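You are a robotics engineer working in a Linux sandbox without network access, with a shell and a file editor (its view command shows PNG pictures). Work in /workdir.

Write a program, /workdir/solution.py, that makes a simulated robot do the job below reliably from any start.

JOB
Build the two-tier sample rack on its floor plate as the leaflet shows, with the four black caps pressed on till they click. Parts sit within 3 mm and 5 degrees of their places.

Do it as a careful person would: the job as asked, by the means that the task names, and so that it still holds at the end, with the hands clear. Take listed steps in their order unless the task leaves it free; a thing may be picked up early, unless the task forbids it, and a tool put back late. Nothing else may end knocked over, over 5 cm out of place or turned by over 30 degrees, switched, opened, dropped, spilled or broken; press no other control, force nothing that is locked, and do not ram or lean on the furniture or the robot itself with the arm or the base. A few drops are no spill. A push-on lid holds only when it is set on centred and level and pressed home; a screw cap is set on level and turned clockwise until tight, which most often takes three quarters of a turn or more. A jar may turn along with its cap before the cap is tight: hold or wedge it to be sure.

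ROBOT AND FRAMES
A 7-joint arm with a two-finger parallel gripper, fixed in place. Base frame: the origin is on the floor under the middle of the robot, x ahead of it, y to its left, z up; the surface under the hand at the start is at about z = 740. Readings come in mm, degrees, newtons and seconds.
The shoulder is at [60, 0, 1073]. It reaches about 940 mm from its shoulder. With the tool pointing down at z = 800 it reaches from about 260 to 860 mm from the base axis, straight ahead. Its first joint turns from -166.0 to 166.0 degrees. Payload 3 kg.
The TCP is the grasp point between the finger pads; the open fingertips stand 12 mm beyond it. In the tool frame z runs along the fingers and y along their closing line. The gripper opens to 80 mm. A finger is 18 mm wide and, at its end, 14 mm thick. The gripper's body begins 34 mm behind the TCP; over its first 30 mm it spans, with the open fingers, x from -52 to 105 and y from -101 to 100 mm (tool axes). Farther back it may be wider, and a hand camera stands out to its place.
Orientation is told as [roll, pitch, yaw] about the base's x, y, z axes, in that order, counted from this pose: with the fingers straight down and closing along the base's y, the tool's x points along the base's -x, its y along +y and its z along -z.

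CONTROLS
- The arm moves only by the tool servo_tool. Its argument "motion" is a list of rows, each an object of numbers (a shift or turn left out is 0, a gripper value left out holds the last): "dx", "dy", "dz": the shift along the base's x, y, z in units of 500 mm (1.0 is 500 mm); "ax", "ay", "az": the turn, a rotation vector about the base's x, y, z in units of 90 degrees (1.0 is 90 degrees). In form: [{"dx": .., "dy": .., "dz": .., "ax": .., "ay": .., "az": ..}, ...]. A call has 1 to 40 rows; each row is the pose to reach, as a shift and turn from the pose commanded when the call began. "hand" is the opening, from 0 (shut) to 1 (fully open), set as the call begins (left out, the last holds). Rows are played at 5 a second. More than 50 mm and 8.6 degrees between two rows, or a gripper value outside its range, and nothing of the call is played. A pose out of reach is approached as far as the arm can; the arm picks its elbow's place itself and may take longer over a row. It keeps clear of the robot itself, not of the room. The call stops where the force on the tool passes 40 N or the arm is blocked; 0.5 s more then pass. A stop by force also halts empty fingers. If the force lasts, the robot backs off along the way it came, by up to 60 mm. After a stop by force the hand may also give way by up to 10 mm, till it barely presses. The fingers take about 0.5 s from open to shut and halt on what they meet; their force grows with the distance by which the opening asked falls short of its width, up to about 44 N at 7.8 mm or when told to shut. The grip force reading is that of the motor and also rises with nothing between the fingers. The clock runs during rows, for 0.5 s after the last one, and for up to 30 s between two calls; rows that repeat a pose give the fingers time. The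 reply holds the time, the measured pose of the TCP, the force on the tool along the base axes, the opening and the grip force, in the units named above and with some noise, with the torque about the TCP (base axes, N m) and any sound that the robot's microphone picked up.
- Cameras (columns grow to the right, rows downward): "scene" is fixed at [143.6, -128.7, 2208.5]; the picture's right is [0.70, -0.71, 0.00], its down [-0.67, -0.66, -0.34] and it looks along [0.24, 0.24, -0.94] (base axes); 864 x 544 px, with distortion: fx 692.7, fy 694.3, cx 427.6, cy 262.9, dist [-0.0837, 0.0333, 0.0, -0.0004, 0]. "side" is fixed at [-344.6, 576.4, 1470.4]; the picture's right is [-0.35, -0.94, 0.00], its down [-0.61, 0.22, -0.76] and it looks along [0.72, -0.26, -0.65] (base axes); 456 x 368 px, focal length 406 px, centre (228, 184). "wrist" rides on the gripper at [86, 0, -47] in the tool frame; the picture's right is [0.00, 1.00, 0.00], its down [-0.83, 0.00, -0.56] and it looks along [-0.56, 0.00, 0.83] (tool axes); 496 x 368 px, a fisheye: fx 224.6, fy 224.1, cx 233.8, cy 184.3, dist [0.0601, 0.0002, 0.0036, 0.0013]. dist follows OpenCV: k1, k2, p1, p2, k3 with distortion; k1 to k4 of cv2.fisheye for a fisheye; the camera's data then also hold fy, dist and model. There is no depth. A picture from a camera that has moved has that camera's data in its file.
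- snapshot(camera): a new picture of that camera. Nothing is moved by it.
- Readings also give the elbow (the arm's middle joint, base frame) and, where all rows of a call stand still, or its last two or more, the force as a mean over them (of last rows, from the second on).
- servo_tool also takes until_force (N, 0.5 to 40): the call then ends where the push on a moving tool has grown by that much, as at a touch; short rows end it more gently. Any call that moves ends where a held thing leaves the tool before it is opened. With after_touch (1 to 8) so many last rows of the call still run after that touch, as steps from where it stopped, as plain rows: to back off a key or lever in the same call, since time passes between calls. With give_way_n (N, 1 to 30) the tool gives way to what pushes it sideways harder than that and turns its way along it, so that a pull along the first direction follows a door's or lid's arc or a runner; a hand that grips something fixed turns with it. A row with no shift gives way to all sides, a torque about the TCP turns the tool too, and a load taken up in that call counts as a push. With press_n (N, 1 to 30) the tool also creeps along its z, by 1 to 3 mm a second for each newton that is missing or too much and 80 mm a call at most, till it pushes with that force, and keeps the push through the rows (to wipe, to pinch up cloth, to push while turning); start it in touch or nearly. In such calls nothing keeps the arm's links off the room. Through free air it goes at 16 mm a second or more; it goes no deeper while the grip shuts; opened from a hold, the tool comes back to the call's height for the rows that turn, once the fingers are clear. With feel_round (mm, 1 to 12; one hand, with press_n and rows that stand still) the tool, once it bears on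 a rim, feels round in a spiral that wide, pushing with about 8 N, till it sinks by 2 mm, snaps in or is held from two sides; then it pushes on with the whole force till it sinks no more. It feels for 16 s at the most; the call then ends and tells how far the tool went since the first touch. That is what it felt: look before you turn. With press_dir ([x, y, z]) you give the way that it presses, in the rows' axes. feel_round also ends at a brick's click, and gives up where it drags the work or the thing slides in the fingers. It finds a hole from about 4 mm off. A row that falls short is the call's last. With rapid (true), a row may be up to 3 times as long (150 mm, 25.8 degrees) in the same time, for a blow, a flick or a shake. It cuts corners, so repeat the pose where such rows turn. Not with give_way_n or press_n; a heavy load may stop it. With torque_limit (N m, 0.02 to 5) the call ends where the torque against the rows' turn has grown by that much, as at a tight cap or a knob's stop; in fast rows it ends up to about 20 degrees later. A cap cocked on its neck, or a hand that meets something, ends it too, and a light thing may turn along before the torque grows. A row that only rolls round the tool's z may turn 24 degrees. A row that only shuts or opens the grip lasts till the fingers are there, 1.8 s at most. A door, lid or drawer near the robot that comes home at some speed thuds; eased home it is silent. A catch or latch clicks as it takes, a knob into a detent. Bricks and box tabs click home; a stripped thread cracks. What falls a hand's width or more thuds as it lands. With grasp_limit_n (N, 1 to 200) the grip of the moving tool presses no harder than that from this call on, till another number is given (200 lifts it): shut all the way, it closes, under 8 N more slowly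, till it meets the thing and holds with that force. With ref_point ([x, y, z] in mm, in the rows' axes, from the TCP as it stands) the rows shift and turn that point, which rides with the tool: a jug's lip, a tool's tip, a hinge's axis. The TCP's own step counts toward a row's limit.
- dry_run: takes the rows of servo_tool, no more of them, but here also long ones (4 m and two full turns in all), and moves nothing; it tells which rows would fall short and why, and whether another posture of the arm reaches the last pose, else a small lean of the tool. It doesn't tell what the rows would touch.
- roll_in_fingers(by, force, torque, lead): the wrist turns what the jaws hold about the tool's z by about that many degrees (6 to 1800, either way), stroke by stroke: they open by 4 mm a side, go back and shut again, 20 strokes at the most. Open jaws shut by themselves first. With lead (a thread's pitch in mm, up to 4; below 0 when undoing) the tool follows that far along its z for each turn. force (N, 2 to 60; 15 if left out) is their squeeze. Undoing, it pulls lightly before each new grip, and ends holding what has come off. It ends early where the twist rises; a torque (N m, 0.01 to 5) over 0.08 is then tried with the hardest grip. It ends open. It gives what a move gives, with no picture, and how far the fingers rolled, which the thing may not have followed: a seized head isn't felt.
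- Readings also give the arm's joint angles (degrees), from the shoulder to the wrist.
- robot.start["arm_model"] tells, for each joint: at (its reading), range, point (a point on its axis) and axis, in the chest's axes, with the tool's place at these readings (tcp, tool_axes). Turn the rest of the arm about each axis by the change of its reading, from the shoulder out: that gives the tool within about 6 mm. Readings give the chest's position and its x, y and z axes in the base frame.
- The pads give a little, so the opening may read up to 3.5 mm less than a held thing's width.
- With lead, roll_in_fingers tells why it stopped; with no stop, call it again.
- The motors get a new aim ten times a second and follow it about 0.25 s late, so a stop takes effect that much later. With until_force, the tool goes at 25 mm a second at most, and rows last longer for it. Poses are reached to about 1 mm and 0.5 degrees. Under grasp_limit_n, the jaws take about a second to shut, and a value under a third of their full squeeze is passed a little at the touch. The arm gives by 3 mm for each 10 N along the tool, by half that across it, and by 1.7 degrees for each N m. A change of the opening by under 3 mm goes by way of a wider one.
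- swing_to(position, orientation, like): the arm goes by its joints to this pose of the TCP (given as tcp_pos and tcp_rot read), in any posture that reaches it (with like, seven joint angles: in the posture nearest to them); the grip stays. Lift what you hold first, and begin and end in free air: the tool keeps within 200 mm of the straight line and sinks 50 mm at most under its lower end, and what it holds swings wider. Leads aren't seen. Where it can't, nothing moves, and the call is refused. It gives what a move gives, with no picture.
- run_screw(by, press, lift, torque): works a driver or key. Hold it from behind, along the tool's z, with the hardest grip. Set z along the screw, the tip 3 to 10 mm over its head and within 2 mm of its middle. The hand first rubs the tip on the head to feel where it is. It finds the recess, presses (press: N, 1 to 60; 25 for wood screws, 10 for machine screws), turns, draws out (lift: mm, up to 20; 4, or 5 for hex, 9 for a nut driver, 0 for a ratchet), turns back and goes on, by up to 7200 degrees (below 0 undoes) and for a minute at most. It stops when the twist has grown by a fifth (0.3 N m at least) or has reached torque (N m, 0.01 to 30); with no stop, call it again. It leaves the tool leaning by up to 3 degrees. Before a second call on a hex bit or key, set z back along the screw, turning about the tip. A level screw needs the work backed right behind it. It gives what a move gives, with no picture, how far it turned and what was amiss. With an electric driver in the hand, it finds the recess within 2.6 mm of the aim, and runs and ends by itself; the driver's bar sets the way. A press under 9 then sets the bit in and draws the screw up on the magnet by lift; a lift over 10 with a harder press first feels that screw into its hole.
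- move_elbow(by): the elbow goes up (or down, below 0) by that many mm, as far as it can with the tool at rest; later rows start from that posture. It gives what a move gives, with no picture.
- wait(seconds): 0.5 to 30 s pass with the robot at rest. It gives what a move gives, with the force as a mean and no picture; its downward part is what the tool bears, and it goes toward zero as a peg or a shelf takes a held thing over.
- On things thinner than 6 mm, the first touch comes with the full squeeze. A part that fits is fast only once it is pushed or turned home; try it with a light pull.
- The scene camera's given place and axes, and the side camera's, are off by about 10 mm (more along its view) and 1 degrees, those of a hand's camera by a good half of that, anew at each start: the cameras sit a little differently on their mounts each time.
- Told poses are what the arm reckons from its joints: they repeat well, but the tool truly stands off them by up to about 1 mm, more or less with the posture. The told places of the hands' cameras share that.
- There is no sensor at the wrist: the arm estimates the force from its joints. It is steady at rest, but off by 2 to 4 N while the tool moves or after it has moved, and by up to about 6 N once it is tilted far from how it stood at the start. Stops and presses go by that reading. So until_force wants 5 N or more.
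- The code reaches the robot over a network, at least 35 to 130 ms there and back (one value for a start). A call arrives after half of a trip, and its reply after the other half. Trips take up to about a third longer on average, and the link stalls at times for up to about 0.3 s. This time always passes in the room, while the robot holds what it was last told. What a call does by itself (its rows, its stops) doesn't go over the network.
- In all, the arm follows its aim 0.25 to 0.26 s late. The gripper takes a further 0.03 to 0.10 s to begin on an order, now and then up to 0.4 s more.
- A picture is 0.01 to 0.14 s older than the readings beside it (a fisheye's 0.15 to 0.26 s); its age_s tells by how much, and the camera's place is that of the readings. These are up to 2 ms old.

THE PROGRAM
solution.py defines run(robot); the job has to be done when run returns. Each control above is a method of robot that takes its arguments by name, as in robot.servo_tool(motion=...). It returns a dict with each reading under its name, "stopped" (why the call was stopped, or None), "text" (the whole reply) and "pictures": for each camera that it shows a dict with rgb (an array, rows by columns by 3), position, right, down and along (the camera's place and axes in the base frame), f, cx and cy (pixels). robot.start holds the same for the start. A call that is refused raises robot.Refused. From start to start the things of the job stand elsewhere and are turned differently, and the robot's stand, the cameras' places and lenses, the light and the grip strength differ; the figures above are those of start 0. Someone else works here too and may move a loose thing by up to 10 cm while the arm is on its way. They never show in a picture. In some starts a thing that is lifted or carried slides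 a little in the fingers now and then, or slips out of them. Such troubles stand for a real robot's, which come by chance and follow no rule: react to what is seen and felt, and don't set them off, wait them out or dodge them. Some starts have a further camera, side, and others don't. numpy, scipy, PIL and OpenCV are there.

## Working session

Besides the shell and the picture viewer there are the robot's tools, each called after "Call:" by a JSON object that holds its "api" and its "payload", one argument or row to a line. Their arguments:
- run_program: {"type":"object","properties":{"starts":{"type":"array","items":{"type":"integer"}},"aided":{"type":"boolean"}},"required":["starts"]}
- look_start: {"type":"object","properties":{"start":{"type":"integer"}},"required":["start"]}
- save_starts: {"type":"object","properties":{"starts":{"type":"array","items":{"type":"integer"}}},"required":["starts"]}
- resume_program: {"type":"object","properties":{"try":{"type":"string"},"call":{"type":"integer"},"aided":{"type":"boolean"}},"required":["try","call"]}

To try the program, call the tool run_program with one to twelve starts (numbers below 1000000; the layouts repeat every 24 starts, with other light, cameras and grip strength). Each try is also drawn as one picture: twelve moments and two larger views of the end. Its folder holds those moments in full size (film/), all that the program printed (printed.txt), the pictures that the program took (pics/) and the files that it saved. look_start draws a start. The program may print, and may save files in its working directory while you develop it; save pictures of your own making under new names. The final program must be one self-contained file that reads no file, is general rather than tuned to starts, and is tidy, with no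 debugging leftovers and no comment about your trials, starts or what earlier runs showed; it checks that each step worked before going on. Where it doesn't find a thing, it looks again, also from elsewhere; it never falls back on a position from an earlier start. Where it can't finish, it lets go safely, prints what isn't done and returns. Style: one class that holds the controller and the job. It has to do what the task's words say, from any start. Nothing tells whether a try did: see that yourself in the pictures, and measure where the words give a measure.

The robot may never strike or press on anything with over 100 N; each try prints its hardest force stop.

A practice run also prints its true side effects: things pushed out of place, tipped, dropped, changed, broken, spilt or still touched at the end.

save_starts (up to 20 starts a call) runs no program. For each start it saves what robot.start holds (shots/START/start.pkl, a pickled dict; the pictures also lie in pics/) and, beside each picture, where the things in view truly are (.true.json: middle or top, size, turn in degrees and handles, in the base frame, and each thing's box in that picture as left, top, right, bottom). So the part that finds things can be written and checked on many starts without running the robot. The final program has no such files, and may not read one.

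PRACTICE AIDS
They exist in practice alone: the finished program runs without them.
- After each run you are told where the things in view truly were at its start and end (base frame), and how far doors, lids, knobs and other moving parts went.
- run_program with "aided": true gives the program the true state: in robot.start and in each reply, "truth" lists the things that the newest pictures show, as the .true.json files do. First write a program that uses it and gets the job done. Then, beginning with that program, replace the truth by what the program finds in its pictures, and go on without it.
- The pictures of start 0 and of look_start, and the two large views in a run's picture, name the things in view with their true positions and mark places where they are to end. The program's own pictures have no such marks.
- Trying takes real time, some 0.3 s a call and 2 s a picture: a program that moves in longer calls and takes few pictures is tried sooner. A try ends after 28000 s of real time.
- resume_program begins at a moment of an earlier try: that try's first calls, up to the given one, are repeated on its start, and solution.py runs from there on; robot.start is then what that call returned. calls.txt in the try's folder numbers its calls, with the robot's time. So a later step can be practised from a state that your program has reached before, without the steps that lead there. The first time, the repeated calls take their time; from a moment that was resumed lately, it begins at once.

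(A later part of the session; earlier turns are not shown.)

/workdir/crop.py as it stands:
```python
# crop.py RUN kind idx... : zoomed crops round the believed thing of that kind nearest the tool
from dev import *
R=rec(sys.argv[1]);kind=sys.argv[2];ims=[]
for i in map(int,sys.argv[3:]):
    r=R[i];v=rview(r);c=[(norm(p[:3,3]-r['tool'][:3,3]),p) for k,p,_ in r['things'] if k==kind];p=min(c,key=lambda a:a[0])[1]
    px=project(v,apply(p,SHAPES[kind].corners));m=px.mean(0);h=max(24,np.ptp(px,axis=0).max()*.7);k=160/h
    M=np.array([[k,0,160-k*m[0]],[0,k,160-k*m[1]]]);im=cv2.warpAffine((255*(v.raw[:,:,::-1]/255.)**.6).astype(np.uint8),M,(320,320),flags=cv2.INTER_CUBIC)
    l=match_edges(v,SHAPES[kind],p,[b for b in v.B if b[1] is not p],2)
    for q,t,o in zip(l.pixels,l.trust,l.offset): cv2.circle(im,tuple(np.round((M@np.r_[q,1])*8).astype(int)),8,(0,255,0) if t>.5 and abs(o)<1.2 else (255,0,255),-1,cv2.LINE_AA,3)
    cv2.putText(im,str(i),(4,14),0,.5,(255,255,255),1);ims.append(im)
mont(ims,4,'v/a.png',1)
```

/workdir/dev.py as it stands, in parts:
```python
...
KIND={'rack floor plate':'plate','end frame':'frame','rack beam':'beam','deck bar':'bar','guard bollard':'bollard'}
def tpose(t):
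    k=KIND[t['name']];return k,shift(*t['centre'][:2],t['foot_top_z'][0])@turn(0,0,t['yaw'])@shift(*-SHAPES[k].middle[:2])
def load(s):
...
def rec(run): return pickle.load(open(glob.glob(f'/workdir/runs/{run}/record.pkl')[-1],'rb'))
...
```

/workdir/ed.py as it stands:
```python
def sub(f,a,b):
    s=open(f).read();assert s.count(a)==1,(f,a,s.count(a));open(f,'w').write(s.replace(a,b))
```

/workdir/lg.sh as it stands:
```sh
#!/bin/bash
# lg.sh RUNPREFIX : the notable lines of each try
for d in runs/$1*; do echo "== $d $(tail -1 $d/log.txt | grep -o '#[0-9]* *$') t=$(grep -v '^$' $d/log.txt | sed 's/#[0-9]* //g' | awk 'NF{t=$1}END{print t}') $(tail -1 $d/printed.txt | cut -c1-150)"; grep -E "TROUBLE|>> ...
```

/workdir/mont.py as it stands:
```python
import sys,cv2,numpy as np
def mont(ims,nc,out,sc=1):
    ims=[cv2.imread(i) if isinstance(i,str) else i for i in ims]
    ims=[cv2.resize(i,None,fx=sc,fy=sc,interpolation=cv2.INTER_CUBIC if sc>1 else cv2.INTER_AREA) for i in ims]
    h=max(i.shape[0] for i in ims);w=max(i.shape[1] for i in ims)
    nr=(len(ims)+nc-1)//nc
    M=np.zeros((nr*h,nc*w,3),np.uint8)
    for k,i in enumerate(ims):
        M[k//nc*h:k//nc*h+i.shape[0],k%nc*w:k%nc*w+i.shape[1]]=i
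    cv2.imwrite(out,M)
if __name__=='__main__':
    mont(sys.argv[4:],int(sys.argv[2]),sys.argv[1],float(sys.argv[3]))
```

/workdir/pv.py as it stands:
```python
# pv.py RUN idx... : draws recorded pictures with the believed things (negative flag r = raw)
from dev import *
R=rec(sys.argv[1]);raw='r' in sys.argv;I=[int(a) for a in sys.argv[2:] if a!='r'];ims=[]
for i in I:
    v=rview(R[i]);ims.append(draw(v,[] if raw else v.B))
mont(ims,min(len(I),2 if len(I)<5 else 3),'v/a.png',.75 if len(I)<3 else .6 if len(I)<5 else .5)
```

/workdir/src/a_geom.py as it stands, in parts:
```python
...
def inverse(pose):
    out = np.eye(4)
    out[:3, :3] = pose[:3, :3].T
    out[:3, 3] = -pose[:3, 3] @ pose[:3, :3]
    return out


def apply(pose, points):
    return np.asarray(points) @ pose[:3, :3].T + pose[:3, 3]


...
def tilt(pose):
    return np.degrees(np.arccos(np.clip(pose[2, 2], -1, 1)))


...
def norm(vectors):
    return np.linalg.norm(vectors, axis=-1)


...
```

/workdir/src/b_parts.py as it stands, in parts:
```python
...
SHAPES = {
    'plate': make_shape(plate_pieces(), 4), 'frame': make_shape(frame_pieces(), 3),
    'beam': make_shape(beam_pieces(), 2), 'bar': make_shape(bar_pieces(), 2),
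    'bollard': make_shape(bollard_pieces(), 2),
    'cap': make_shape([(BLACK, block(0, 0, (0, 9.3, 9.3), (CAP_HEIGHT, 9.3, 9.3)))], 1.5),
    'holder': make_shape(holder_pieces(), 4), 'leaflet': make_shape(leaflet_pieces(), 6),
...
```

Call:
{"api": "run_program", "payload": {
  "starts": [1,2,3,5,6,7],
  "aided": true
}}

```text
start 1: the program ran to its end; ended at 1207 s after 564 calls; force stops 0; side effects: none; picture: runs/011_start1/film.png
truly, at the start (base frame, mm): rack floor plate middle [382.0, 453.0, 756.0], turned -45.0 degrees; end frame middle [445.0, 566.0, 800.0], turned 44.0 degrees; end frame middle [272.0, 711.0, 808.0], turned 151.0 degrees; rack beam middle [145.0, 524.0, 751.0], turned -43.0 degrees; rack beam middle [362.0, 251.0, 751.0], turned -42.0 degrees; deck bar middle [535.0, 244.0, 748.0], turned 165.0 degrees; deck bar middle [645.0, 176.0, 748.0], turned -34.0 degrees; deck bar middle [487.0, 310.0, 748.0], turned -45.0 degrees; end frame middle [231.0, 571.0, 808.0], turned 134.0 degrees; end frame middle [112.0, 739.0, 815.0], turned -41.0 degrees; rack beam middle [129.0, 401.0, 751.0], turned 154.0 degrees; rack beam middle [300.0, 259.0, 751.0], turned -44.0 degrees; deck bar middle [771.0, 153.0, 748.0], turned -2.0 degrees; deck bar middle [438.0, 107.0, 748.0], turned 44.0 degrees; deck bar middle [684.0, 34.0, 748.0], turned -83.0 degrees; guard bollard middle [-99.0, 701.0, 763.0], turned 166.0 degrees
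truly, at the end (base frame, mm): rack floor plate middle [382.0, 453.0, 756.0], turned -45.0 degrees; end frame middle [316.0, 533.0, 811.0], turned -45.0 degrees; end frame middle [462.0, 387.0, 811.0], turned 135.0 degrees; rack beam middle [355.0, 425.0, 930.0], turned -45.0 degrees; rack beam middle [425.0, 496.0, 830.0], turned -45.0 degrees; deck bar middle [389.0, 461.0, 831.0], turned 135.0 degrees; deck bar middle [390.0, 461.0, 931.0], turned -45.0 degrees; deck bar middle [431.0, 421.0, 831.0], turned -45.0 degrees; end frame middle [317.0, 533.0, 911.0], turned -45.0 degrees; end frame middle [463.0, 388.0, 911.0], turned 135.0 degrees; rack beam middle [425.0, 496.0, 930.0], turned 135.0 degrees; rack beam middle [354.0, 425.0, 830.0], turned -45.0 degrees; deck bar middle [349.0, 501.0, 931.0], turned -45.0 degrees; deck bar middle [349.0, 502.0, 831.0], turned 135.0 degrees; deck bar middle [431.0, 421.0, 931.0], turned -45.0 degrees; guard bollard middle [255.0, 480.0, 774.0], turned 158.0 degrees
Trying again: a bollard slipped out of the fingers.
Trying again: a cap slipped out of the fingers.
Trying again: a cap is not seen in its place.
Trying again: no cap can be got at.
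Trying again: no cap can be got at.
Trying again: no cap can be got at.
Not done: cap

start 2: the program ran to its end; ended at 213 s after 105 calls; force stops 0; side effects: none; picture: runs/011_start2/film.png
truly, at the start (base frame, mm): rack floor plate middle [417.0, 384.0, 756.0], turned -50.0 degrees; end frame middle [318.0, 702.0, 800.0], turned 51.0 degrees; end frame middle [493.0, 538.0, 800.0], turned -142.0 degrees; rack beam middle [245.0, 370.0, 751.0], turned -38.0 degrees; rack beam middle [423.0, 207.0, 751.0], turned -44.0 degrees; deck bar middle [683.0, 313.0, 748.0], turned 66.0 degrees; deck bar middle [571.0, 194.0, 748.0], turned 94.0 degrees; deck bar middle [635.0, 89.0, 748.0], turned 68.0 degrees; end frame middle [134.0, 715.0, 800.0], turned 139.0 degrees; end frame middle [245.0, 632.0, 815.0], turned -78.0 degrees; rack beam middle [174.0, 339.0, 751.0], turned -39.0 degrees; rack beam middle [369.0, 164.0, 751.0], turned -24.0 degrees; deck bar middle [821.0, 119.0, 748.0], turned -83.0 degrees; deck bar middle [571.0, -1.0, 748.0], turned 155.0 degrees; deck bar middle [766.0, 183.0, 748.0], turned 141.0 degrees; guard bollard middle [246.0, 767.0, 763.0], turned 62.0 degrees
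truly, at the end (base frame, mm): rack floor plate middle [417.0, 384.0, 756.0], turned -50.0 degrees; end frame middle [318.0, 702.0, 800.0], turned 51.0 degrees; end frame middle [493.0, 538.0, 800.0], turned -142.0 degrees; rack beam middle [245.0, 370.0, 751.0], turned -38.0 degrees; rack beam middle [423.0, 207.0, 751.0], turned -44.0 degrees; deck bar middle [683.0, 313.0, 748.0], turned 66.0 degrees; deck bar middle [571.0, 194.0, 748.0], turned 94.0 degrees; deck bar middle [635.0, 89.0, 748.0], turned 68.0 degrees; end frame middle [134.0, 715.0, 800.0], turned 139.0 degrees; end frame middle [245.0, 632.0, 815.0], turned -78.0 degrees; rack beam middle [174.0, 339.0, 751.0], turned -39.0 degrees; rack beam middle [369.0, 164.0, 751.0], turned -24.0 degrees; deck bar middle [821.0, 119.0, 748.0], turned -83.0 degrees; deck bar middle [571.0, -1.0, 748.0], turned 155.0 degrees; deck bar middle [766.0, 183.0, 748.0], turned 141.0 degrees; guard bollard middle [246.0, 767.0, 763.0], turned 62.0 degrees
Trying again: a bollard did not go home.
Trying again: a pose was out of reach.
Trying again: a pose was out of reach.
Trying again: a pose was out of reach.
Trying again: a pose was out of reach.
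Not done: bollard

start 3: the program ran to its end; ended at 972 s after 498 calls; force stops 0; side effects: none; picture: runs/011_start3/film.png
truly, at the start (base frame, mm): rack floor plate middle [601.0, -109.0, 756.0], turned -94.0 degrees; end frame middle [368.0, 183.0, 800.0], turned -80.0 degrees; end frame middle [614.0, 164.0, 815.0], turned -95.0 degrees; rack beam middle [412.0, 13.0, 751.0], turned 67.0 degrees; rack beam middle [332.0, -382.0, 751.0], turned 101.0 degrees; deck bar middle [457.0, -480.0, 748.0], turned 174.0 degrees; deck bar middle [607.0, -431.0, 748.0], turned -63.0 degrees; deck bar middle [662.0, -333.0, 748.0], turned -108.0 degrees; end frame middle [642.0, 237.0, 815.0], turned -127.0 degrees; end frame middle [580.0, 386.0, 800.0], turned 129.0 degrees; rack beam middle [306.0, 19.0, 751.0], turned -101.0 degrees; rack beam middle [445.0, -240.0, 751.0], turned -103.0 degrees; deck bar middle [464.0, -384.0, 748.0], turned -83.0 degrees; deck bar middle [359.0, -531.0, 748.0], turned -114.0 degrees; deck bar middle [589.0, -551.0, 748.0], turned -88.0 degrees; guard bollard middle [440.0, 293.0, 763.0], turned -134.0 degrees
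truly, at the end (base frame, mm): rack floor plate middle [601.0, -109.0, 756.0], turned -94.0 degrees; end frame middle [620.0, -7.0, 911.0], turned -95.0 degrees; end frame middle [619.0, -7.0, 811.0], turned -95.0 degrees; rack beam middle [561.0, -106.0, 830.0], turned 86.0 degrees; rack beam middle [561.0, -106.0, 930.0], turned 86.0 degrees; deck bar middle [612.0, -111.0, 931.0], turned -95.0 degrees; deck bar middle [607.0, -167.0, 831.0], turned -94.0 degrees; deck bar middle [613.0, -110.0, 831.0], turned -94.0 degrees; end frame middle [603.0, -213.0, 811.0], turned 85.0 degrees; end frame middle [604.0, -212.0, 911.0], turned 85.0 degrees; rack beam middle [662.0, -114.0, 930.0], turned -94.0 degrees; rack beam middle [662.0, -114.0, 830.0], turned -94.0 degrees; deck bar middle [617.0, -53.0, 831.0], turned -95.0 degrees; deck bar middle [608.0, -168.0, 931.0], turned -94.0 degrees; deck bar middle [617.0, -53.0, 931.0], turned 85.0 degrees; guard bollard middle [522.0, -213.0, 774.0], turned -71.0 degrees
Trying again: a bollard did not go home.
Trying again: a bar did not go home.
Trying again: a bar slipped out of the fingers.
The rack is built.

start 5: the program ran to its end; ended at 632 s after 312 calls; force stops 0; side effects: none; picture: runs/011_start5/film.png
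truly, at the start (base frame, mm): rack floor plate middle [528.0, 342.0, 756.0], turned 143.0 degrees; end frame middle [416.0, 541.0, 808.0], turned -101.0 degrees; end frame middle [79.0, 641.0, 800.0], turned -41.0 degrees; rack beam middle [286.0, 338.0, 751.0], turned -44.0 degrees; rack beam middle [452.0, 166.0, 751.0], turned -42.0 degrees; deck bar middle [667.0, 205.0, 748.0], turned -44.0 degrees; deck bar middle [686.0, 97.0, 748.0], turned -36.0 degrees; deck bar middle [711.0, -36.0, 748.0], turned -166.0 degrees; end frame middle [127.0, 559.0, 754.0], turned -147.0 degrees; end frame middle [222.0, 713.0, 800.0], turned 119.0 degrees; rack beam middle [263.0, 307.0, 751.0], turned -45.0 degrees; rack beam middle [413.0, 109.0, 751.0], turned 120.0 degrees; deck bar middle [599.0, -89.0, 748.0], turned 52.0 degrees; deck bar middle [584.0, 29.0, 748.0], turned -139.0 degrees; deck bar middle [865.0, 158.0, 748.0], turned -51.0 degrees; guard bollard middle [46.0, 549.0, 763.0], turned 151.0 degrees
truly, at the end (base frame, mm): rack floor plate middle [528.0, 342.0, 756.0], turned 143.0 degrees; end frame middle [605.0, 272.0, 811.0], turned 143.0 degrees; end frame middle [605.0, 272.0, 911.0], turned 143.0 degrees; rack beam middle [309.0, 338.0, 746.0], turned -29.0 degrees; rack beam middle [493.0, 293.0, 830.0], turned -37.0 degrees; deck bar middle [737.0, -155.0, 748.0], turned -60.0 degrees; deck bar middle [523.0, 335.0, 831.0], turned -37.0 degrees; deck bar middle [711.0, -36.0, 748.0], turned -166.0 degrees; end frame middle [439.0, 395.0, 911.0], turned -36.0 degrees; end frame middle [439.0, 396.0, 811.0], turned -37.0 degrees; rack beam middle [553.0, 374.0, 830.0], turned -37.0 degrees; rack beam middle [493.0, 294.0, 930.0], turned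 143.0 degrees; deck bar middle [599.0, -89.0, 748.0], turned 52.0 degrees; deck bar middle [569.0, 300.0, 831.0], turned -37.0 degrees; deck bar middle [476.0, 368.0, 831.0], turned -37.0 degrees; guard bollard middle [481.0, 463.0, 774.0], turned 2.0 degrees
Trying again: a beam slipped out of the fingers.
Trying again: no beam can be got at.
Trying again: no beam can be got at.
Trying again: no beam can be got at.
Trying again: no beam can be got at.
Not done: beam

start 6: the program ran to its end; ended at 930 s after 463 calls; force stops 0; side effects: none; picture: runs/011_start6/film.png
truly, at the start (base frame, mm): rack floor plate middle [512.0, 299.0, 756.0], turned -49.0 degrees; end frame middle [421.0, 472.0, 815.0], turned -45.0 degrees; end frame middle [388.0, 561.0, 811.0], turned -42.0 degrees; rack beam middle [291.0, 250.0, 751.0], turned -46.0 degrees; rack beam middle [513.0, -3.0, 751.0], turned -43.0 degrees; deck bar middle [763.0, 229.0, 748.0], turned -16.0 degrees; deck bar middle [870.0, -106.0, 748.0], turned -125.0 degrees; deck bar middle [830.0, 191.0, 748.0], turned -53.0 degrees; end frame middle [332.0, 562.0, 816.0], turned -44.0 degrees; end frame middle [292.0, 689.0, 800.0], turned -71.0 degrees; rack beam middle [344.0, 136.0, 751.0], turned 135.0 degrees; rack beam middle [484.0, 131.0, 751.0], turned -49.0 degrees; deck bar middle [892.0, 26.0, 748.0], turned -110.0 degrees; deck bar middle [731.0, 100.0, 748.0], turned -99.0 degrees; deck bar middle [704.0, -45.0, 748.0], turned -7.0 degrees; guard bollard middle [214.0, 371.0, 763.0], turned 126.0 degrees
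truly, at the end (base frame, mm): rack floor plate middle [512.0, 299.0, 756.0], turned -49.0 degrees; end frame middle [451.0, 383.0, 811.0], turned -48.0 degrees; end frame middle [588.0, 229.0, 911.0], turned 131.0 degrees; rack beam middle [483.0, 273.0, 830.0], turned -49.0 degrees; rack beam middle [483.0, 273.0, 930.0], turned -48.0 degrees; deck bar middle [520.0, 307.0, 831.0], turned -49.0 degrees; deck bar middle [559.0, 264.0, 931.0], turned -48.0 degrees; deck bar middle [558.0, 263.0, 831.0], turned -48.0 degrees; end frame middle [451.0, 384.0, 911.0], turned -49.0 degrees; end frame middle [588.0, 229.0, 811.0], turned 131.0 degrees; rack beam middle [558.0, 339.0, 930.0], turned 132.0 degrees; rack beam middle [558.0, 339.0, 830.0], turned -49.0 degrees; deck bar middle [482.0, 351.0, 931.0], turned -49.0 degrees; deck bar middle [482.0, 350.0, 831.0], turned -49.0 degrees; deck bar middle [520.0, 307.0, 931.0], turned -49.0 degrees; guard bollard middle [386.0, 335.0, 774.0], turned 108.0 degrees
Trying again: a bollard did not go home.
Trying again: a frame is not where it was.
The rack is built.

start 7: the program ran to its end; ended at 800 s after 381 calls; force stops 0; side effects: none; picture: runs/011_start7/film.png
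truly, at the start (base frame, mm): rack floor plate middle [533.0, -112.0, 756.0], turned 105.0 degrees; end frame middle [428.0, 136.0, 808.0], turned -79.0 degrees; end frame middle [470.0, 408.0, 808.0], turned 23.0 degrees; rack beam middle [330.0, 22.0, 751.0], turned -96.0 degrees; rack beam middle [317.0, -283.0, 751.0], turned 89.0 degrees; deck bar middle [478.0, -344.0, 748.0], turned -176.0 degrees; deck bar middle [578.0, -606.0, 748.0], turned -58.0 degrees; deck bar middle [576.0, -362.0, 748.0], turned -170.0 degrees; end frame middle [411.0, 298.0, 808.0], turned 86.0 degrees; end frame middle [578.0, 366.0, 800.0], turned 22.0 degrees; rack beam middle [276.0, -44.0, 751.0], turned -98.0 degrees; rack beam middle [263.0, -348.0, 751.0], turned 99.0 degrees; deck bar middle [357.0, -320.0, 748.0], turned -5.0 degrees; deck bar middle [551.0, -491.0, 748.0], turned 38.0 degrees; deck bar middle [375.0, -535.0, 748.0], turned 90.0 degrees; guard bollard middle [317.0, 164.0, 763.0], turned -81.0 degrees
truly, at the end (base frame, mm): rack floor plate middle [533.0, -112.0, 756.0], turned 105.0 degrees; end frame middle [496.0, -15.0, 911.0], turned -75.0 degrees; end frame middle [551.0, -215.0, 911.0], turned 105.0 degrees; rack beam middle [475.0, -129.0, 830.0], turned -75.0 degrees; rack beam middle [571.0, -101.0, 830.0], turned 105.0 degrees; deck bar middle [536.0, -338.0, 748.0], turned -14.0 degrees; deck bar middle [540.0, -171.0, 931.0], turned -75.0 degrees; deck bar middle [524.0, -115.0, 831.0], turned -74.0 degrees; end frame middle [550.0, -215.0, 811.0], turned 105.0 degrees; end frame middle [496.0, -15.0, 811.0], turned -75.0 degrees; rack beam middle [572.0, -103.0, 930.0], turned -74.0 degrees; rack beam middle [475.0, -129.0, 930.0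], turned 105.0 degrees; deck bar middle [540.0, -170.0, 831.0], turned 106.0 degrees; deck bar middle [508.0, -60.0, 831.0], turned 105.0 degrees; deck bar middle [524.0, -115.0, 931.0], turned 105.0 degrees; guard bollard middle [630.0, -200.0, 774.0], turned -150.0 degrees
Trying again: a frame slipped out of the fingers.
Trying again: a bar slipped out of the fingers.
Trying again: a pose was out of reach.
Trying again: no bar can be got at.
Trying again: no bar can be got at.
Trying again: no bar can be got at.
Trying again: no bar can be got at.
Not done: bar
```

```bash
cd /workdir; W=230 ./lg.sh 011; grep -h "cap touched\|cap pressed\|snap" runs/011_start3/log.txt | head -20
```

```text
== runs/011_start1  t=1206 Not done: cap
  47 missing {'bollard': 1, 'cap': 1}
  94   >> heard: thud [219.8, 524.6, 932.4] 0.0
  94   >> stopped in row 13: the held thing left the tool; the commanded pose is now the measured one [219.8, 524.6, 932.4] 0.0
  94 TROUBLE a bollard slipped out of the fingers
 112 found bollard [85.5, 627.4, 750.0] 90.0
 112 missing {'bollard': 1, 'cap': 1}
 112 aside bollard [653.1, -74.4, 740.0] 50.95
 112 aside frame [653.1, 325.6, 740.0] 10.73
 169 aside bollard [653.1, -74.4, 740.0] 50.95
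 169 aside beam [-66.9, 677.6, 740.0] 0.55
 203 aside bollard [653.1, -74.4, 740.0] 50.95
 270   >> the tool went since the first touch: [-0.8, -3.3, -2.8] [254.2, 481.0, 785.4] 19.5
 270   >> stopped in row 3: it sank and bears again, or is held from two sides; the commanded pose is now the measured one [254.2, 481.0, 785.4] 19.5
 270 felt [4.4, 0.4, 2.3] [0.6, 0.5, -0.3]
== runs/011_start2  t=213 Not done: bollard
  48 missing {'bollard': 1}
 109   >> the tool went since the first touch: [-0.8, -1.6, -6.0] [293.9, 425.4, 785.1] 19.7
 109   >> stopped in row 3: it sank and bears again, or is held from two sides; the commanded pose is now the measured one [293.9, 425.4, 785.1] 19.7
 109 felt [1.5, -0.2, 2.6] [-0.4, -1.0, -0.2]
 109 TROUBLE a bollard did not go home
 141 missing {'bollard': 1}
 184   >> the tool went since the first touch: [-0.5, -1.9, -4.0] [293.0, 423.0, 784.2] 19.6
 184   >> stopped in row 3: it sank and bears again, or is held from two sides; the commanded pose is now the measured one [293.0, 423.0, 784.2] 19.6
 184 felt [2.9, 0.4, 1.4] [-1.0, 0.0, -0.6]
#39  210   >> out of reach, approached as far as the arm can: row 2 (row 2: joint 1 at its end (1 is at the shoulder); short by 15.0 mm and 1.0 degrees) [511.6, 423.6, 1050.1] 80.0
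 210 TROUBLE a pose was out of reach
 211   >> out of reach, approached as far as the arm can: row 1 (row 1: joint 1 at its end (1 is at the shoulder); short by 4.0 mm and 0.0 degrees) [512.0, 423.7, 1056.9] 80.0
 211 TROUBLE a pose was out of reach
 212   >> out of reach, approached as far as the arm can: row 1 (row 1: joint 1 at its end (1 is at the shoulder); short by 4.0 mm and 0.0 degrees) [513.2, 423.8, 1064.1] 80.0
== runs/011_start3 #133  t=962 The rack is built.
 106   >> the tool went since the first touch: [-0.7, 0.2, -2.7] [541.0, 7.1, 785.9] 19.4
 106   >> stopped in row 3: it sank and bears again, or is held from two sides; the commanded pose is now the measured one [541.0, 7.1, 785.9] 19.4
 106 felt [1.1, -0.4, 2.7] [-0.4, 0.0, -0.5]
 106 TROUBLE a bollard did not go home
 216   >> the tool went since the first touch: [-2.8, -0.9, -1.5] [520.5, -213.1, 784.8] 19.4
 216   >> stopped in row 3: it sank and bears again, or is held from two sides; the commanded pose is now the measured one [520.5, -213.1, 784.8] 19.4
 216 felt [4.3, -0.2, 2.2] [-0.3, 2.4, 0.6]
 226 swung [-21.3, -26.9, -2.7, 143.2, -1.8, 63.7, -49.2]
 436   >> the tool went since the first touch: [-0.9, 2.9, -0.2] [606.9, -164.7, 837.5] 25.6
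 436 felt [-2.5, -0.2, 2.1] [-2.3, 2.4, 8.1]
 533 swung [-7.3, -26.9, -1.0, 143.0, -0.6, 63.9, -94.1]
 636   >> the tool went since the first touch: [-2.3, -2.4, -0.4] [615.3, -53.2, 941.0] 25.5
 636 felt [2.6, -1.3, 4.6] [1.0, 1.7, 5.9]
 636 TROUBLE a bar did not go home
== runs/011_start5  t=632 Not done: beam
  47 found frame [177.6, 590.6, 749.6] 78.38
  47 found cap [1127.2, 192.9, 749.3] 90.0
  82 swung [40.3, -26.9, 1.6, 143.1, 0.8, 63.6, 64.4]
 116   >> the tool went since the first touch: [-1.2, -1.3, -2.9] [657.1, 333.4, 784.9] 19.5
 116   >> stopped in row 3: it sank and bears again, or is held from two sides; the commanded pose is now the measured one [657.1, 333.4, 784.9] 19.5
 116 felt [-2.2, 0.4, 2.5] [-1.0, -2.2, -0.8]
 167   >> the tool went since the first touch: [-0.5, -3.8, -4.9] [481.1, 462.6, 790.9] 19.3
 167   >> stopped in row 3: it sank and bears again, or is held from two sides; the commanded pose is now the measured one [481.1, 462.6, 790.9] 19.3
 167 felt [-3.6, -0.3, 2.3] [-1.1, -1.4, -1.0]
 172 aside bar [735.0, -155.1, 740.0] 7.44
 281   >> stopped in row 8: the held thing left the tool; the commanded pose is now the measured one [458.7, 299.6, 907.6] 0.0
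 281 TROUBLE a beam slipped out of the fingers
 302 found beam [302.2, 327.9, 746.0] 90.0
 475 aside frame [78.8, 533.4, 740.0] 18.39
== runs/011_start6 #122  t=920 The rack is built.
  48 found frame [397.0, 543.4, 754.6] 26.74
 110   >> the tool went since the first touch: [-0.5, -0.5, -2.6] [386.7, 338.2, 785.6] 19.5
 110   >> stopped in row 3: it sank and bears again, or is held from two sides; the commanded pose is now the measured one [386.7, 338.2, 785.6] 19.5
 110 felt [-1.2, 0.1, 2.2] [0.3, -0.8, -1.6]
 148   >> the tool went since the first touch: [-0.5, -0.1, -1.3] [533.5, 173.2, 785.7] 19.5
 148   >> stopped in row 3: it sank and bears again, or is held from two sides; the commanded pose is now the measured one [533.5, 173.2, 785.7] 19.5
 148 felt [1.1, 0.1, 2.6] [-0.9, -0.4, 2.8]
 148 TROUBLE a bollard did not go home
 224   >> the tool went since the first touch: [-2.1, -2.7, -2.6] [531.9, 170.7, 784.1] 19.5
 224   >> stopped in row 3: it sank and bears again, or is held from two sides; the commanded pose is now the measured one [531.9, 170.7, 784.1] 19.5
 224 felt [4.1, 0.1, 1.6] [-1.8, -0.1, 0.8]
 468 TROUBLE a frame is not where it was
 491 found frame [405.6, 545.9, 767.6] 89.46
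 491 aside frame [127.5, 668.6, 740.0] 20.18
== runs/011_start7  t=800 Not done: bar
 117   >> the tool went since the first touch: [-3.0, -1.1, -3.3] [628.2, -199.8, 784.3] 19.5
 117   >> stopped in row 3: it sank and bears again, or is held from two sides; the commanded pose is now the measured one [628.2, -199.8, 784.3] 19.5
 117 felt [-3.8, 0.5, 2.0] [-0.5, -1.7, 1.1]
 162   >> the tool went since the first touch: [-2.0, -2.4, -3.3] [570.9, 11.2, 784.4] 19.5
 162   >> stopped in row 3: it sank and bears again, or is held from two sides; the commanded pose is now the measured one [570.9, 11.2, 784.4] 19.5
 162 felt [4.0, 0.6, 2.0] [0.6, -0.2, -0.3]
 191 TROUBLE a frame slipped out of the fingers
 192   >> stopped in row 2: the held thing left the tool; the commanded pose is now the measured one [553.5, -152.7, 901.4] 0.0
 210 found frame [558.1, -101.5, 759.8] 90.0
 210 aside frame [324.4, -640.2, 740.0] 7.24
 285 swung [-23.9, -27.1, -0.3, 143.2, -0.2, 63.6, -39.4]
 350 swung [-13.1, -26.9, -1.6, 143.1, -1.1, 63.9, -119.4]
 401   >> stopped in row 8: the held thing left the tool; the commanded pose is now the measured one [505.8, -270.6, 900.7] 0.0
 401 TROUBLE a bar slipped out of the fingers
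 804 cap touched -0.05
 806 cap pressed 10 -0.05 [-3.7, 0.9, 11.1]
 808 cap pressed 13 -0.15 [-4.3, 0.9, 13.1]
 809 cap pressed 16 -0.15 [-4.9, 1.3, 15.1]
 811 cap pressed 19 -0.15 [-6.4, 0.6, 19.9]
 813 cap pressed 22 -0.15 [-7.5, 0.8, 21.8]
 814 cap pressed 26 -0.15 [-7.9, 1.0, 24.4]
 816 cap pressed 30 -0.15 [-9.7, 1.2, 31.5]
 850 cap touched 0.07
 852 cap pressed 10 -0.03 [-1.1, 1.2, 11.2]
 854 cap pressed 13 -0.03 [-1.8, 1.0, 13.0]
 855 cap pressed 16 -0.13 [-3.0, 1.2, 15.8]
 857 cap pressed 19 -0.23 [-4.7, 2.8, 19.2]
 859 cap pressed 22 -0.23 [-5.0, 2.4, 22.5]
 861 cap pressed 26 -0.23 [-3.5, 2.8, 26.2]
 862 cap pressed 30 -0.23 [-3.9, 1.9, 31.2]
 887   >> heard: snap [554.5, -214.5, 971.9] 18.2
 897 cap touched 0.45
 898 cap pressed 10 0.25 [-3.3, 1.5, 11.2]
 900 cap pressed 13 0.25 [-2.5, 1.6, 11.6]
```

```bash
cd /workdir && sed -i 's/grep -v "heard: snap\\|stops so far"/grep -v "heard: snap\\|stops so far\\|the tool went since\\|it sank and"| sed "s,; the commanded pose is now the measured one,,"/' lg.sh; for s in 1 3 5 7; do N=60 W=150 ./lg.sh 011_start$s | awk 'NR==1 || $1>272 || $1 ~ /#/' ; done; grep -h -B2 -A2 "snap" runs/011_start[136]/log.txt | grep -v "rack by" | cut -c1-100 | head -50
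```

```text
== runs/011_start1  t=1206 Not done: cap
#47  300 missing {'bollard': 1}
 346 aside bollard [653.3, -74.1, 740.0] 51.02
 346 aside frame [653.3, -74.1, 740.0] -9.17
 434 felt [-2.2, -0.3, 0.1] [0.6, -1.4, 0.7]
 447 swung [40.0, -26.7, 2.4, 142.9, 0.9, 64.2, -18.2]
 478 aside bar [541.2, 117.5, 740.0] 7.55
 683 aside cap [493.3, 118.6, 740.0] 61.26
 752 swung [64.8, -27.1, 0.1, 143.3, 0.2, 63.2, -154.7]
 846 swung [54.5, -26.8, -0.9, 142.9, -0.7, 63.9, -81.3]
 988   >> stopped in row 8: the held thing left the tool [197.6, 583.0, 951.9] 0.0
 988 TROUBLE a cap slipped out of the fingers
1006 found cap [75.3, 547.3, 749.3] 90.0
1091 TROUBLE a cap is not seen in its place
1112 missing {'cap': 1}
1112 aside cap [606.0, 86.7, 740.0] 142.34
1112 TROUBLE no cap can be got at
1161 missing {'cap': 1}
1161 aside cap [605.8, 86.9, 740.0] 142.32
1161 TROUBLE no cap can be got at
1206 missing {'cap': 1}
1206 aside cap [605.7, 86.8, 740.0] 142.21
1206 TROUBLE no cap can be got at
== runs/011_start3 #133  t=962 The rack is built.
 436 felt [-2.5, -0.2, 2.1] [-2.3, 2.4, 8.1]
 533 swung [-7.3, -26.9, -1.0, 143.0, -0.6, 63.9, -94.1]
 636 felt [2.6, -1.3, 4.6] [1.0, 1.7, 5.9]
 636 TROUBLE a bar did not go home
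 689   >> heard: thud [593.3, -264.0, 1000.8] 0.0
 689   >> stopped in row 11: the held thing left the tool [593.3, -264.0, 1000.8] 0.0
 689 TROUBLE a bar slipped out of the fingers
 706 found bar [547.9, -378.1, 740.0] 0.0
 724   >> the forearm leant on something, up to 10 N [548.2, -378.0, 754.1] 43.9
 914 swung [-25.0, -26.6, 1.5, 142.6, 0.8, 64.4, -20.3]
== runs/011_start5  t=632 Not done: beam
 281   >> stopped in row 8: the held thing left the tool [458.7, 299.6, 907.6] 0.0
 281 TROUBLE a beam slipped out of the fingers
 302 found beam [302.2, 327.9, 746.0] 90.0
 475 aside frame [78.8, 533.4, 740.0] 18.39
 534 swung [48.2, -27.0, -1.2, 143.3, -0.9, 63.5, -154.2]
 562 aside beam [735.6, 133.7, 740.0] 11.31
 562 TROUBLE no beam can be got at
 584 aside beam [735.9, 133.8, 740.0] 11.01
 584 TROUBLE no beam can be got at
 608 aside beam [735.6, 133.8, 740.0] 11.26
 608 TROUBLE no beam can be got at
 632 aside beam [735.7, 133.8, 740.0] 11.2
 632 TROUBLE no beam can be got at
== runs/011_start7  t=800 Not done: bar
 285 swung [-23.9, -27.1, -0.3, 143.2, -0.2, 63.6, -39.4]
 350 swung [-13.1, -26.9, -1.6, 143.1, -1.1, 63.9, -119.4]
 401   >> stopped in row 8: the held thing left the tool [505.8, -270.6, 900.7] 0.0
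 401 TROUBLE a bar slipped out of the fingers
 422 found bar [535.7, -338.2, 756.0] 180.0
 431 swung [-29.7, -26.7, -1.8, 142.9, -1.2, 63.7, -153.9]
 615   >> out of reach, approached as far as the arm can: row 4 (row 4: the arm would meet the robot's body; short by 5.0 mm and 0.0 degrees) [287.2, 
 615 TROUBLE a pose was out of reach
 642 swung [-10.5, -27.1, -1.9, 143.2, -1.3, 63.8, -154.3]
 728 aside bar [388.2, -496.6, 740.0] 102.26
 728 TROUBLE no bar can be got at
 748 aside bar [388.5, -496.6, 740.0] 102.62
 748 TROUBLE no bar can be got at
 774 aside bar [388.5, -496.7, 740.0] 102.63
 774 TROUBLE no bar can be got at
 800 aside bar [388.3, -496.7, 740.0] 102.41
 800 TROUBLE no bar can be got at
 956 PLACED cap [0.9, 0.4, 0.0] [-0.0, -0.0, -0.1] q 0.9
 960 cap touched 2.15
 962   >> heard: snap [275.6, 503.8, 988.9] 0.0
 962 cap pressed 10 0.85 [-0.3, -1.5, 9.7]
 964 cap pressed 13 0.85 [-1.1, -1.5, 12.7]
--
1036 entry off [-0.1, 0.1, 23.5]
1039 seat [0.6, 0.0, 1.7] [0.3, -0.9, 2.1]
1041   >> heard: snap [346.1, 574.0, 973.2] 27.5
1044 PLACED cap [1.5, -0.0, 0.0] [0.0, 0.0, 0.0] q 0.86
--
1082 entry off [0.2, -0.1, 22.6]
1086   >> heard: snap [429.2, 350.9, 973.8] 18.7
1086 seat [0.2, 0.4, 0.7] [-0.5, -2.1, 0.5]
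--
 883 entry off [-0.0, 0.1, 23.1]
 887   >> heard: snap [554.5, -214.5, 971.9] 18.2
 887 seat [-0.6, 0.4, 1.3] [-0.9, -0.1, 0.2]
--
 945 PLACED cap [-1.9, -0.5, 0.0] [-0.0, 0.0, -0.1] q 0.88
 949   >> heard: snap [653.0, -222.3, 989.5] 0.0
 949 cap touched 1.47
 951 cap pressed 10 1.47 [-1.3, 1.4, 9.4]
--
 745 entry off [-0.2, 0.1, 22.6]
 749   >> heard: snap [409.6, 357.0, 972.7] 18.3
 749 seat [0.1, -0.3, 1.3] [-1.3, -1.4, -1.4]
--
 794 entry off [-0.3, -0.1, 23.1]
 798 seat [0.3, -0.4, 1.5] [-1.1, -1.8, 7.0]
 801   >> heard: snap [484.1, 422.6, 973.5] 27.6
 805 PLACED cap [1.2, -0.2, 0.0] [0.0, 0.0, 0.3] q 0.73
```

```bash
cd /workdir && for s in 1 3 5 7; do echo == $s; grep -h -B7 "slipped" runs/011_start$s/log.txt | grep "PICK\|width\|slipped\|>>" | cut -c1-150; done; grep -h "in hand by" runs/011_start[1357]/log.txt | python3 -c "
import sys,re
for l in sys.stdin:
    v=[float(x) for x in re.findall(r'-?\d+\.\d+',l)]
    if max(map(abs,v[:3]))>2.6 or max(map(abs,v[3:6]))>2.5: print(l.strip())"
```

```text
== 1
  47 PICK bollard [721.1, 103.0, 780.0, 0.0, -0.0, 19.5] grasp [-0.0, 0.0, 40.0] open 38 cost 0.47
  89 width 19.3 off [-0.0, 0.0, -0.0] [0.7, -0.9, 0.6]
  94   >> heard: thud [219.8, 524.6, 932.4] 0.0
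  94   >> stopped in row 13: the held thing left the tool; the commanded pose is now the measured one [219.8, 524.6, 932.4] 0.0
  94 TROUBLE a bollard slipped out of the fingers
 974 PICK cap [550.3, 92.1, 761.0, 0.0, -0.0, 45.9] grasp [-0.0, 0.0, 21.0] open 37 cost 0.5
 984 width 18.5 off [0.1, -0.7, 0.4] [-0.9, -1.6, 1.2]
 988   >> stopped in row 8: the held thing left the tool; the commanded pose is now the measured one [197.6, 583.0, 951.9] 0.0
 988 TROUBLE a cap slipped out of the fingers
== 3
 669 PICK bar [629.0, -44.9, 754.5, -0.0, -0.0, -45.1] grasp [-0.0, -0.0, 14.5] open 44 cost 0.32
 685 width 25.6 off [-0.1, -0.1, -0.7] [-0.8, 0.8, -1.6]
 689   >> heard: thud [593.3, -264.0, 1000.8] 0.0
 689   >> stopped in row 11: the held thing left the tool; the commanded pose is now the measured one [593.3, -264.0, 1000.8] 0.0
 689 TROUBLE a bar slipped out of the fingers
== 5
 265 PICK beam [402.1, 53.6, 761.0, -0.0, 0.0, 82.5] grasp [-20.0, 0.0, 21.0] open 22 cost 1.19
 277 width 11.5 off [0.7, -0.3, -0.1] [-1.2, -0.1, -1.0]
 281   >> stopped in row 8: the held thing left the tool; the commanded pose is now the measured one [458.7, 299.6, 907.6] 0.0
 281 TROUBLE a beam slipped out of the fingers
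== 7
 168 PICK frame [388.4, 21.1, 837.9, 2.9, -9.0, 169.9] grasp [0.0, 0.0, 89.0] open 30 cost 0.52
 184 width 11.8 off [-1.1, 0.2, -0.6] [0.3, -2.0, 0.0]
 191 TROUBLE a frame slipped out of the fingers
 384 PICK bar [541.1, -39.4, 754.5, -0.0, -0.0, 133.3] grasp [-0.0, -0.0, 14.5] open 44 cost 0.23
 397 width 25.6 off [0.2, 0.0, 0.1] [-0.7, -0.3, 0.6]
 401   >> stopped in row 8: the held thing left the tool; the commanded pose is now the measured one [505.8, -270.6, 900.7] 0.0
 401 TROUBLE a bar slipped out of the fingers
#30  216 in hand by [-2.7, 0.1, -0.0] [-0.0, 0.0, 0.0] q 0.17
#34  252 in hand by [0.1, -0.1, -1.0] [0.0, -4.7, 0.0] q 0.76
#63  424 in hand by [0.4, 0.1, 0.7] [0.0, -5.2, -0.0] q 0.55
#79  556 in hand by [-0.5, -0.0, -0.5] [-0.0, 3.4, 0.2] q 0.84
#18   93 in hand by [2.4, -0.0, -1.0] [0.1, -4.3, 0.0] q 0.65
#28  167 in hand by [2.8, -0.5, -0.2] [0.1, -5.0, 0.0] q 0.8
#33  200 in hand by [2.6, -0.3, -1.4] [0.0, -4.4, 0.0] q 0.8
#93  642 in hand by [-0.9, 0.5, 4.0] [-0.0, 0.3, 0.1] q 0.6
#115  782 in hand by [-9.2, 0.0, -0.0] [-0.0, -0.0, 0.0] q 0.24
#116  786 in hand by [8.9, -0.1, -0.9] [0.0, -0.2, 0.0] q 0.77
#18  102 in hand by [3.4, -0.1, -1.4] [0.1, -5.2, 0.0] q 0.83
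#23  148 in hand by [3.3, -0.3, -1.3] [0.0, -4.7, 0.0] q 0.78
#18   98 in hand by [3.8, -0.1, -1.4] [-0.0, -5.5, 0.0] q 0.89
#23  144 in hand by [3.3, 0.4, -1.5] [-0.1, -5.1, -0.0] q 0.89
```

```bash
cd /workdir
grep -l move_elbow *.py; cat > t14.py <<'E'
# true slide in the fingers
from dev import *
NAME={v:k for k,v in KIND.items()}
for run in sys.argv[1:]:
    R=rec(run);print(run);ref=None
    for i,r in enumerate(R):
        if not any(r['held']): ref=None;continue
        k,p,_=r['things'][r['held'].index(True)]
        if k=='cap' or not r['truth']: continue
        c=[t for t in r['truth'] if t['name']==NAME[k] and norm(t['centre']-apply(p,SHAPES[k].middle))<25]
        if not c: continue
        t=c[0];loc=apply(inverse(r['tool']),t['centre']);e=np.r_[loc,np.diff(t['foot_top_z'])]
        if ref is None: ref=e
        elif abs(e-ref).max()>1.5: print(i,k,'slide',e-ref,'believed off',apply(inverse(r['tool'])@p,SHAPES[k].middle)-loc)
print(t)
E
python3 t14.py 011_start{1,2,3,5,6,7}; grep -n "" runs/011_start3/calls.txt | sed -n '400,420p' | cut -c1-200
```

```text
011_start1
25 frame slide [ -0.41   0.15   0.26 -15.  ] believed off [-0.23  0.97 -0.96]
31 bollard slide [-0.48 -0.54  0.8  20.  ] believed off [-4.04  0.4   0.21]
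35 bollard slide [-0.01  0.37  0.32  2.  ] believed off [ 0.46  1.26 -1.35]
36 bollard slide [-0.3   1.03  0.11  2.  ] believed off [ 1.63  0.73 -1.67]
75 frame slide [  0.8    0.46  -0.11 -17.  ] believed off [-0.79  1.27 -1.18]
79 beam slide [ 0.44 -0.27  5.2  15.  ] believed off [-3.19  0.41 -4.63]
80 beam slide [-0.21 -0.58  5.65  3.  ] believed off [-2.77  0.5  -1.95]
81 beam slide [-0.28 -0.39  6.14  6.  ] believed off [-2.56  0.17 -3.5 ]
98 bar slide [-1.03  0.19  0.31  3.  ] believed off [ 0.69  1.05 -1.49]
106 frame slide [-0.24  1.6   0.02  1.  ] believed off [ 0.22 -1.36 -0.96]
110 frame slide [ 0.72 -2.12  0.35  0.  ] believed off [-1.4   0.88 -0.33]
114 beam slide [ 0.78 -0.93  3.57  8.  ] believed off [-3.03  0.48 -2.97]
115 beam slide [ 0.03 -0.1   3.94  0.  ] believed off [-1.77 -0.44 -1.45]
123 bar slide [-1.57  0.24  0.49  0.  ] believed off [-0.2   1.06 -0.55]
131 bar slide [-0.99  0.81  0.4   2.  ] believed off [-0.61  0.42 -0.44]
011_start2
011_start3
19 bollard slide [-0.26  0.29  0.39  2.  ] believed off [ 1.74  0.07 -1.65]
20 bollard slide [0.46 0.43 0.67 2.  ] believed off [ 1.71  0.22 -2.54]
34 bollard slide [-0.2  -0.62 -0.35  2.  ] believed off [ 1.58  0.93 -1.33]
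38 frame slide [ 0.85 -0.01  4.27  0.  ] believed off [-0.15  0.78 -4.31]
63 bar slide [-0.45 -0.69  0.59  4.  ] believed off [ 0.28  0.98 -2.52]
77 beam slide [-0.53  0.62  2.93  6.  ] believed off [ 0.64  0.06 -2.43]
78 beam slide [-0.27  0.66  3.09  2.  ] believed off [ 0.17  0.16 -1.64]
90 bar slide [-0.7  -0.54  3.2   1.  ] believed off [ 0.87  1.13 -3.26]
91 bar slide [-0.99 -0.38  2.71  4.  ] believed off [ 0.89  0.7  -3.75]
92 bar slide [-0.86 -0.44  2.6   1.  ] believed off [ 1.75  0.57 -3.7 ]
93 bar slide [0.05 0.81 2.64 1.  ] believed off [ 0.23 -0.7  -4.13]
011_start5
23 bollard slide [-1.58 -0.18  0.3   0.  ] believed off [ 0.6   0.75 -0.46]
24 bollard slide [-1.61 -0.12 -0.24  2.  ] believed off [ 2.57  0.43 -1.35]
25 bollard slide [-1.88  0.1  -0.45  2.  ] believed off [ 2.85  0.65 -1.61]
32 frame slide [ -0.8   -0.19  -0.26 -16.  ] believed off [ 0.91  0.83 -0.3 ]
71 frame slide [ 0.54 -0.45  1.15 69.  ] believed off [-1.24 -0.48 -1.61]
011_start6
19 bollard slide [0.01 0.58 0.6  2.  ] believed off [ 0.34  0.63 -0.7 ]
43 frame slide [ 0.32 -1.57  0.04  1.  ] believed off [-0.56  0.45 -0.06]
51 beam slide [-0.    0.02  1.13  2.  ] believed off [-1.39 -0.66 -0.72]
77 frame slide [ 1.17  1.33  0.2  85.  ] believed off [ 0.08 -0.51 -1.28]
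011_start7
19 bollard slide [0.49 0.11 0.56 2.  ] believed off [ 2.05  0.04 -2.2 ]
35 frame slide [ 0.25 -0.64 -0.46 89.  ] believed off [-2.1   0.65  0.77]
38 frame slide [ -0.5   -0.48  -0.63 -15.  ] believed off [1.12 0.93 0.04]
73 frame slide [ -0.38  -0.06  -0.13 -16.  ] believed off [ 0.76  0.26 -0.82]
91 beam slide [-0.01  0.34  0.76  2.  ] believed off [-1.36 -0.23  0.18]
95 bar slide [0.35 0.18 1.49 2.  ] believed off [ 1.37  0.16 -1.55]
{'name': 'deck bar', 'centre': [540.0, -172.0, 981.0], 'size': [26.0, 112.0, 16.0], 'yaw': -75.0, 'tilt': 1, 'foot_top_z': [973.0, 989.0]}
400:400 799.5 s snapshot
401:401 801.2 s servo_tool
402:402 802.1 s servo_tool
403:403 803.9 s servo_tool
404:404 805.7 s servo_tool
405:405 807.5 s servo_tool
406:406 809.2 s servo_tool
407:407 811.0 s servo_tool
408:408 812.8 s servo_tool
409:409 814.5 s servo_tool
410:410 816.3 s servo_tool
411:411 818.0 s servo_tool
412:412 823.0 s servo_tool
413:413 823.1 s snapshot
414:414 827.7 s servo_tool
415:415 829.0 s servo_tool
416:416 829.1 s snapshot
417:417 830.6 s servo_tool
418:418 834.2 s servo_tool
419:419 834.3 s snapshot
420:420 835.8 s servo_tool
```

```bash
cd /workdir && cat > t14.py <<'E'
# true slide in the fingers
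from dev import *
NAME={v:k for k,v in KIND.items()}
for run in sys.argv[1:]:
    R=rec(run);print(run);ref=None
    for i,r in enumerate(R):
        if not any(r['held']): ref=None;continue
        k,p,_=r['things'][r['held'].index(True)]
        if k=='cap' or not r['truth']: continue
        c=[t for t in r['truth'] if t['name']==NAME[k] and norm(t['centre']-apply(p,SHAPES[k].middle))<25]
        if not c: continue
        t=c[0];loc=apply(inverse(r['tool']),t['centre'])
        if ref is None: ref=loc;H=inverse(r['tool'])@p;first=True
        elif first:
            first=False;dt=t.get('tilt',0)-tilt(r['tool']@H)
            if abs(loc-ref).max()>2 or abs(dt)>1.6: print(i,k,'slide',loc-ref,'tilt',round(dt,1),'centre',loc)
E
python3 t14.py 011_start{1,2,3,5,6,7}; python3 pv.py 011_start1 78 79 113 114
```

```text
011_start1
79 beam slide [ 0.44 -0.27  5.2 ] tilt 3.9 centre [-57.19   0.07   8.  ]
110 frame slide [ 0.72 -2.12  0.35] tilt -0.2 centre [ 1.49  5.83 29.32]
114 beam slide [ 0.78 -0.93  3.57] tilt 1.8 centre [-17.58  -0.2   12.44]
011_start2
011_start3
38 frame slide [ 0.85 -0.01  4.27] tilt -0.4 centre [ 0.64 -7.45 43.15]
77 beam slide [-0.53  0.62  2.93] tilt 1.9 centre [19.24 -0.07  6.43]
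90 bar slide [-0.7  -0.54  3.2 ] tilt 0.6 centre [ 0.36 -1.27  9.6 ]
011_start5
71 frame slide [ 0.54 -0.45  1.15] tilt 1.6 centre [  0.58 -49.77   8.78]
011_start6
011_start7
```

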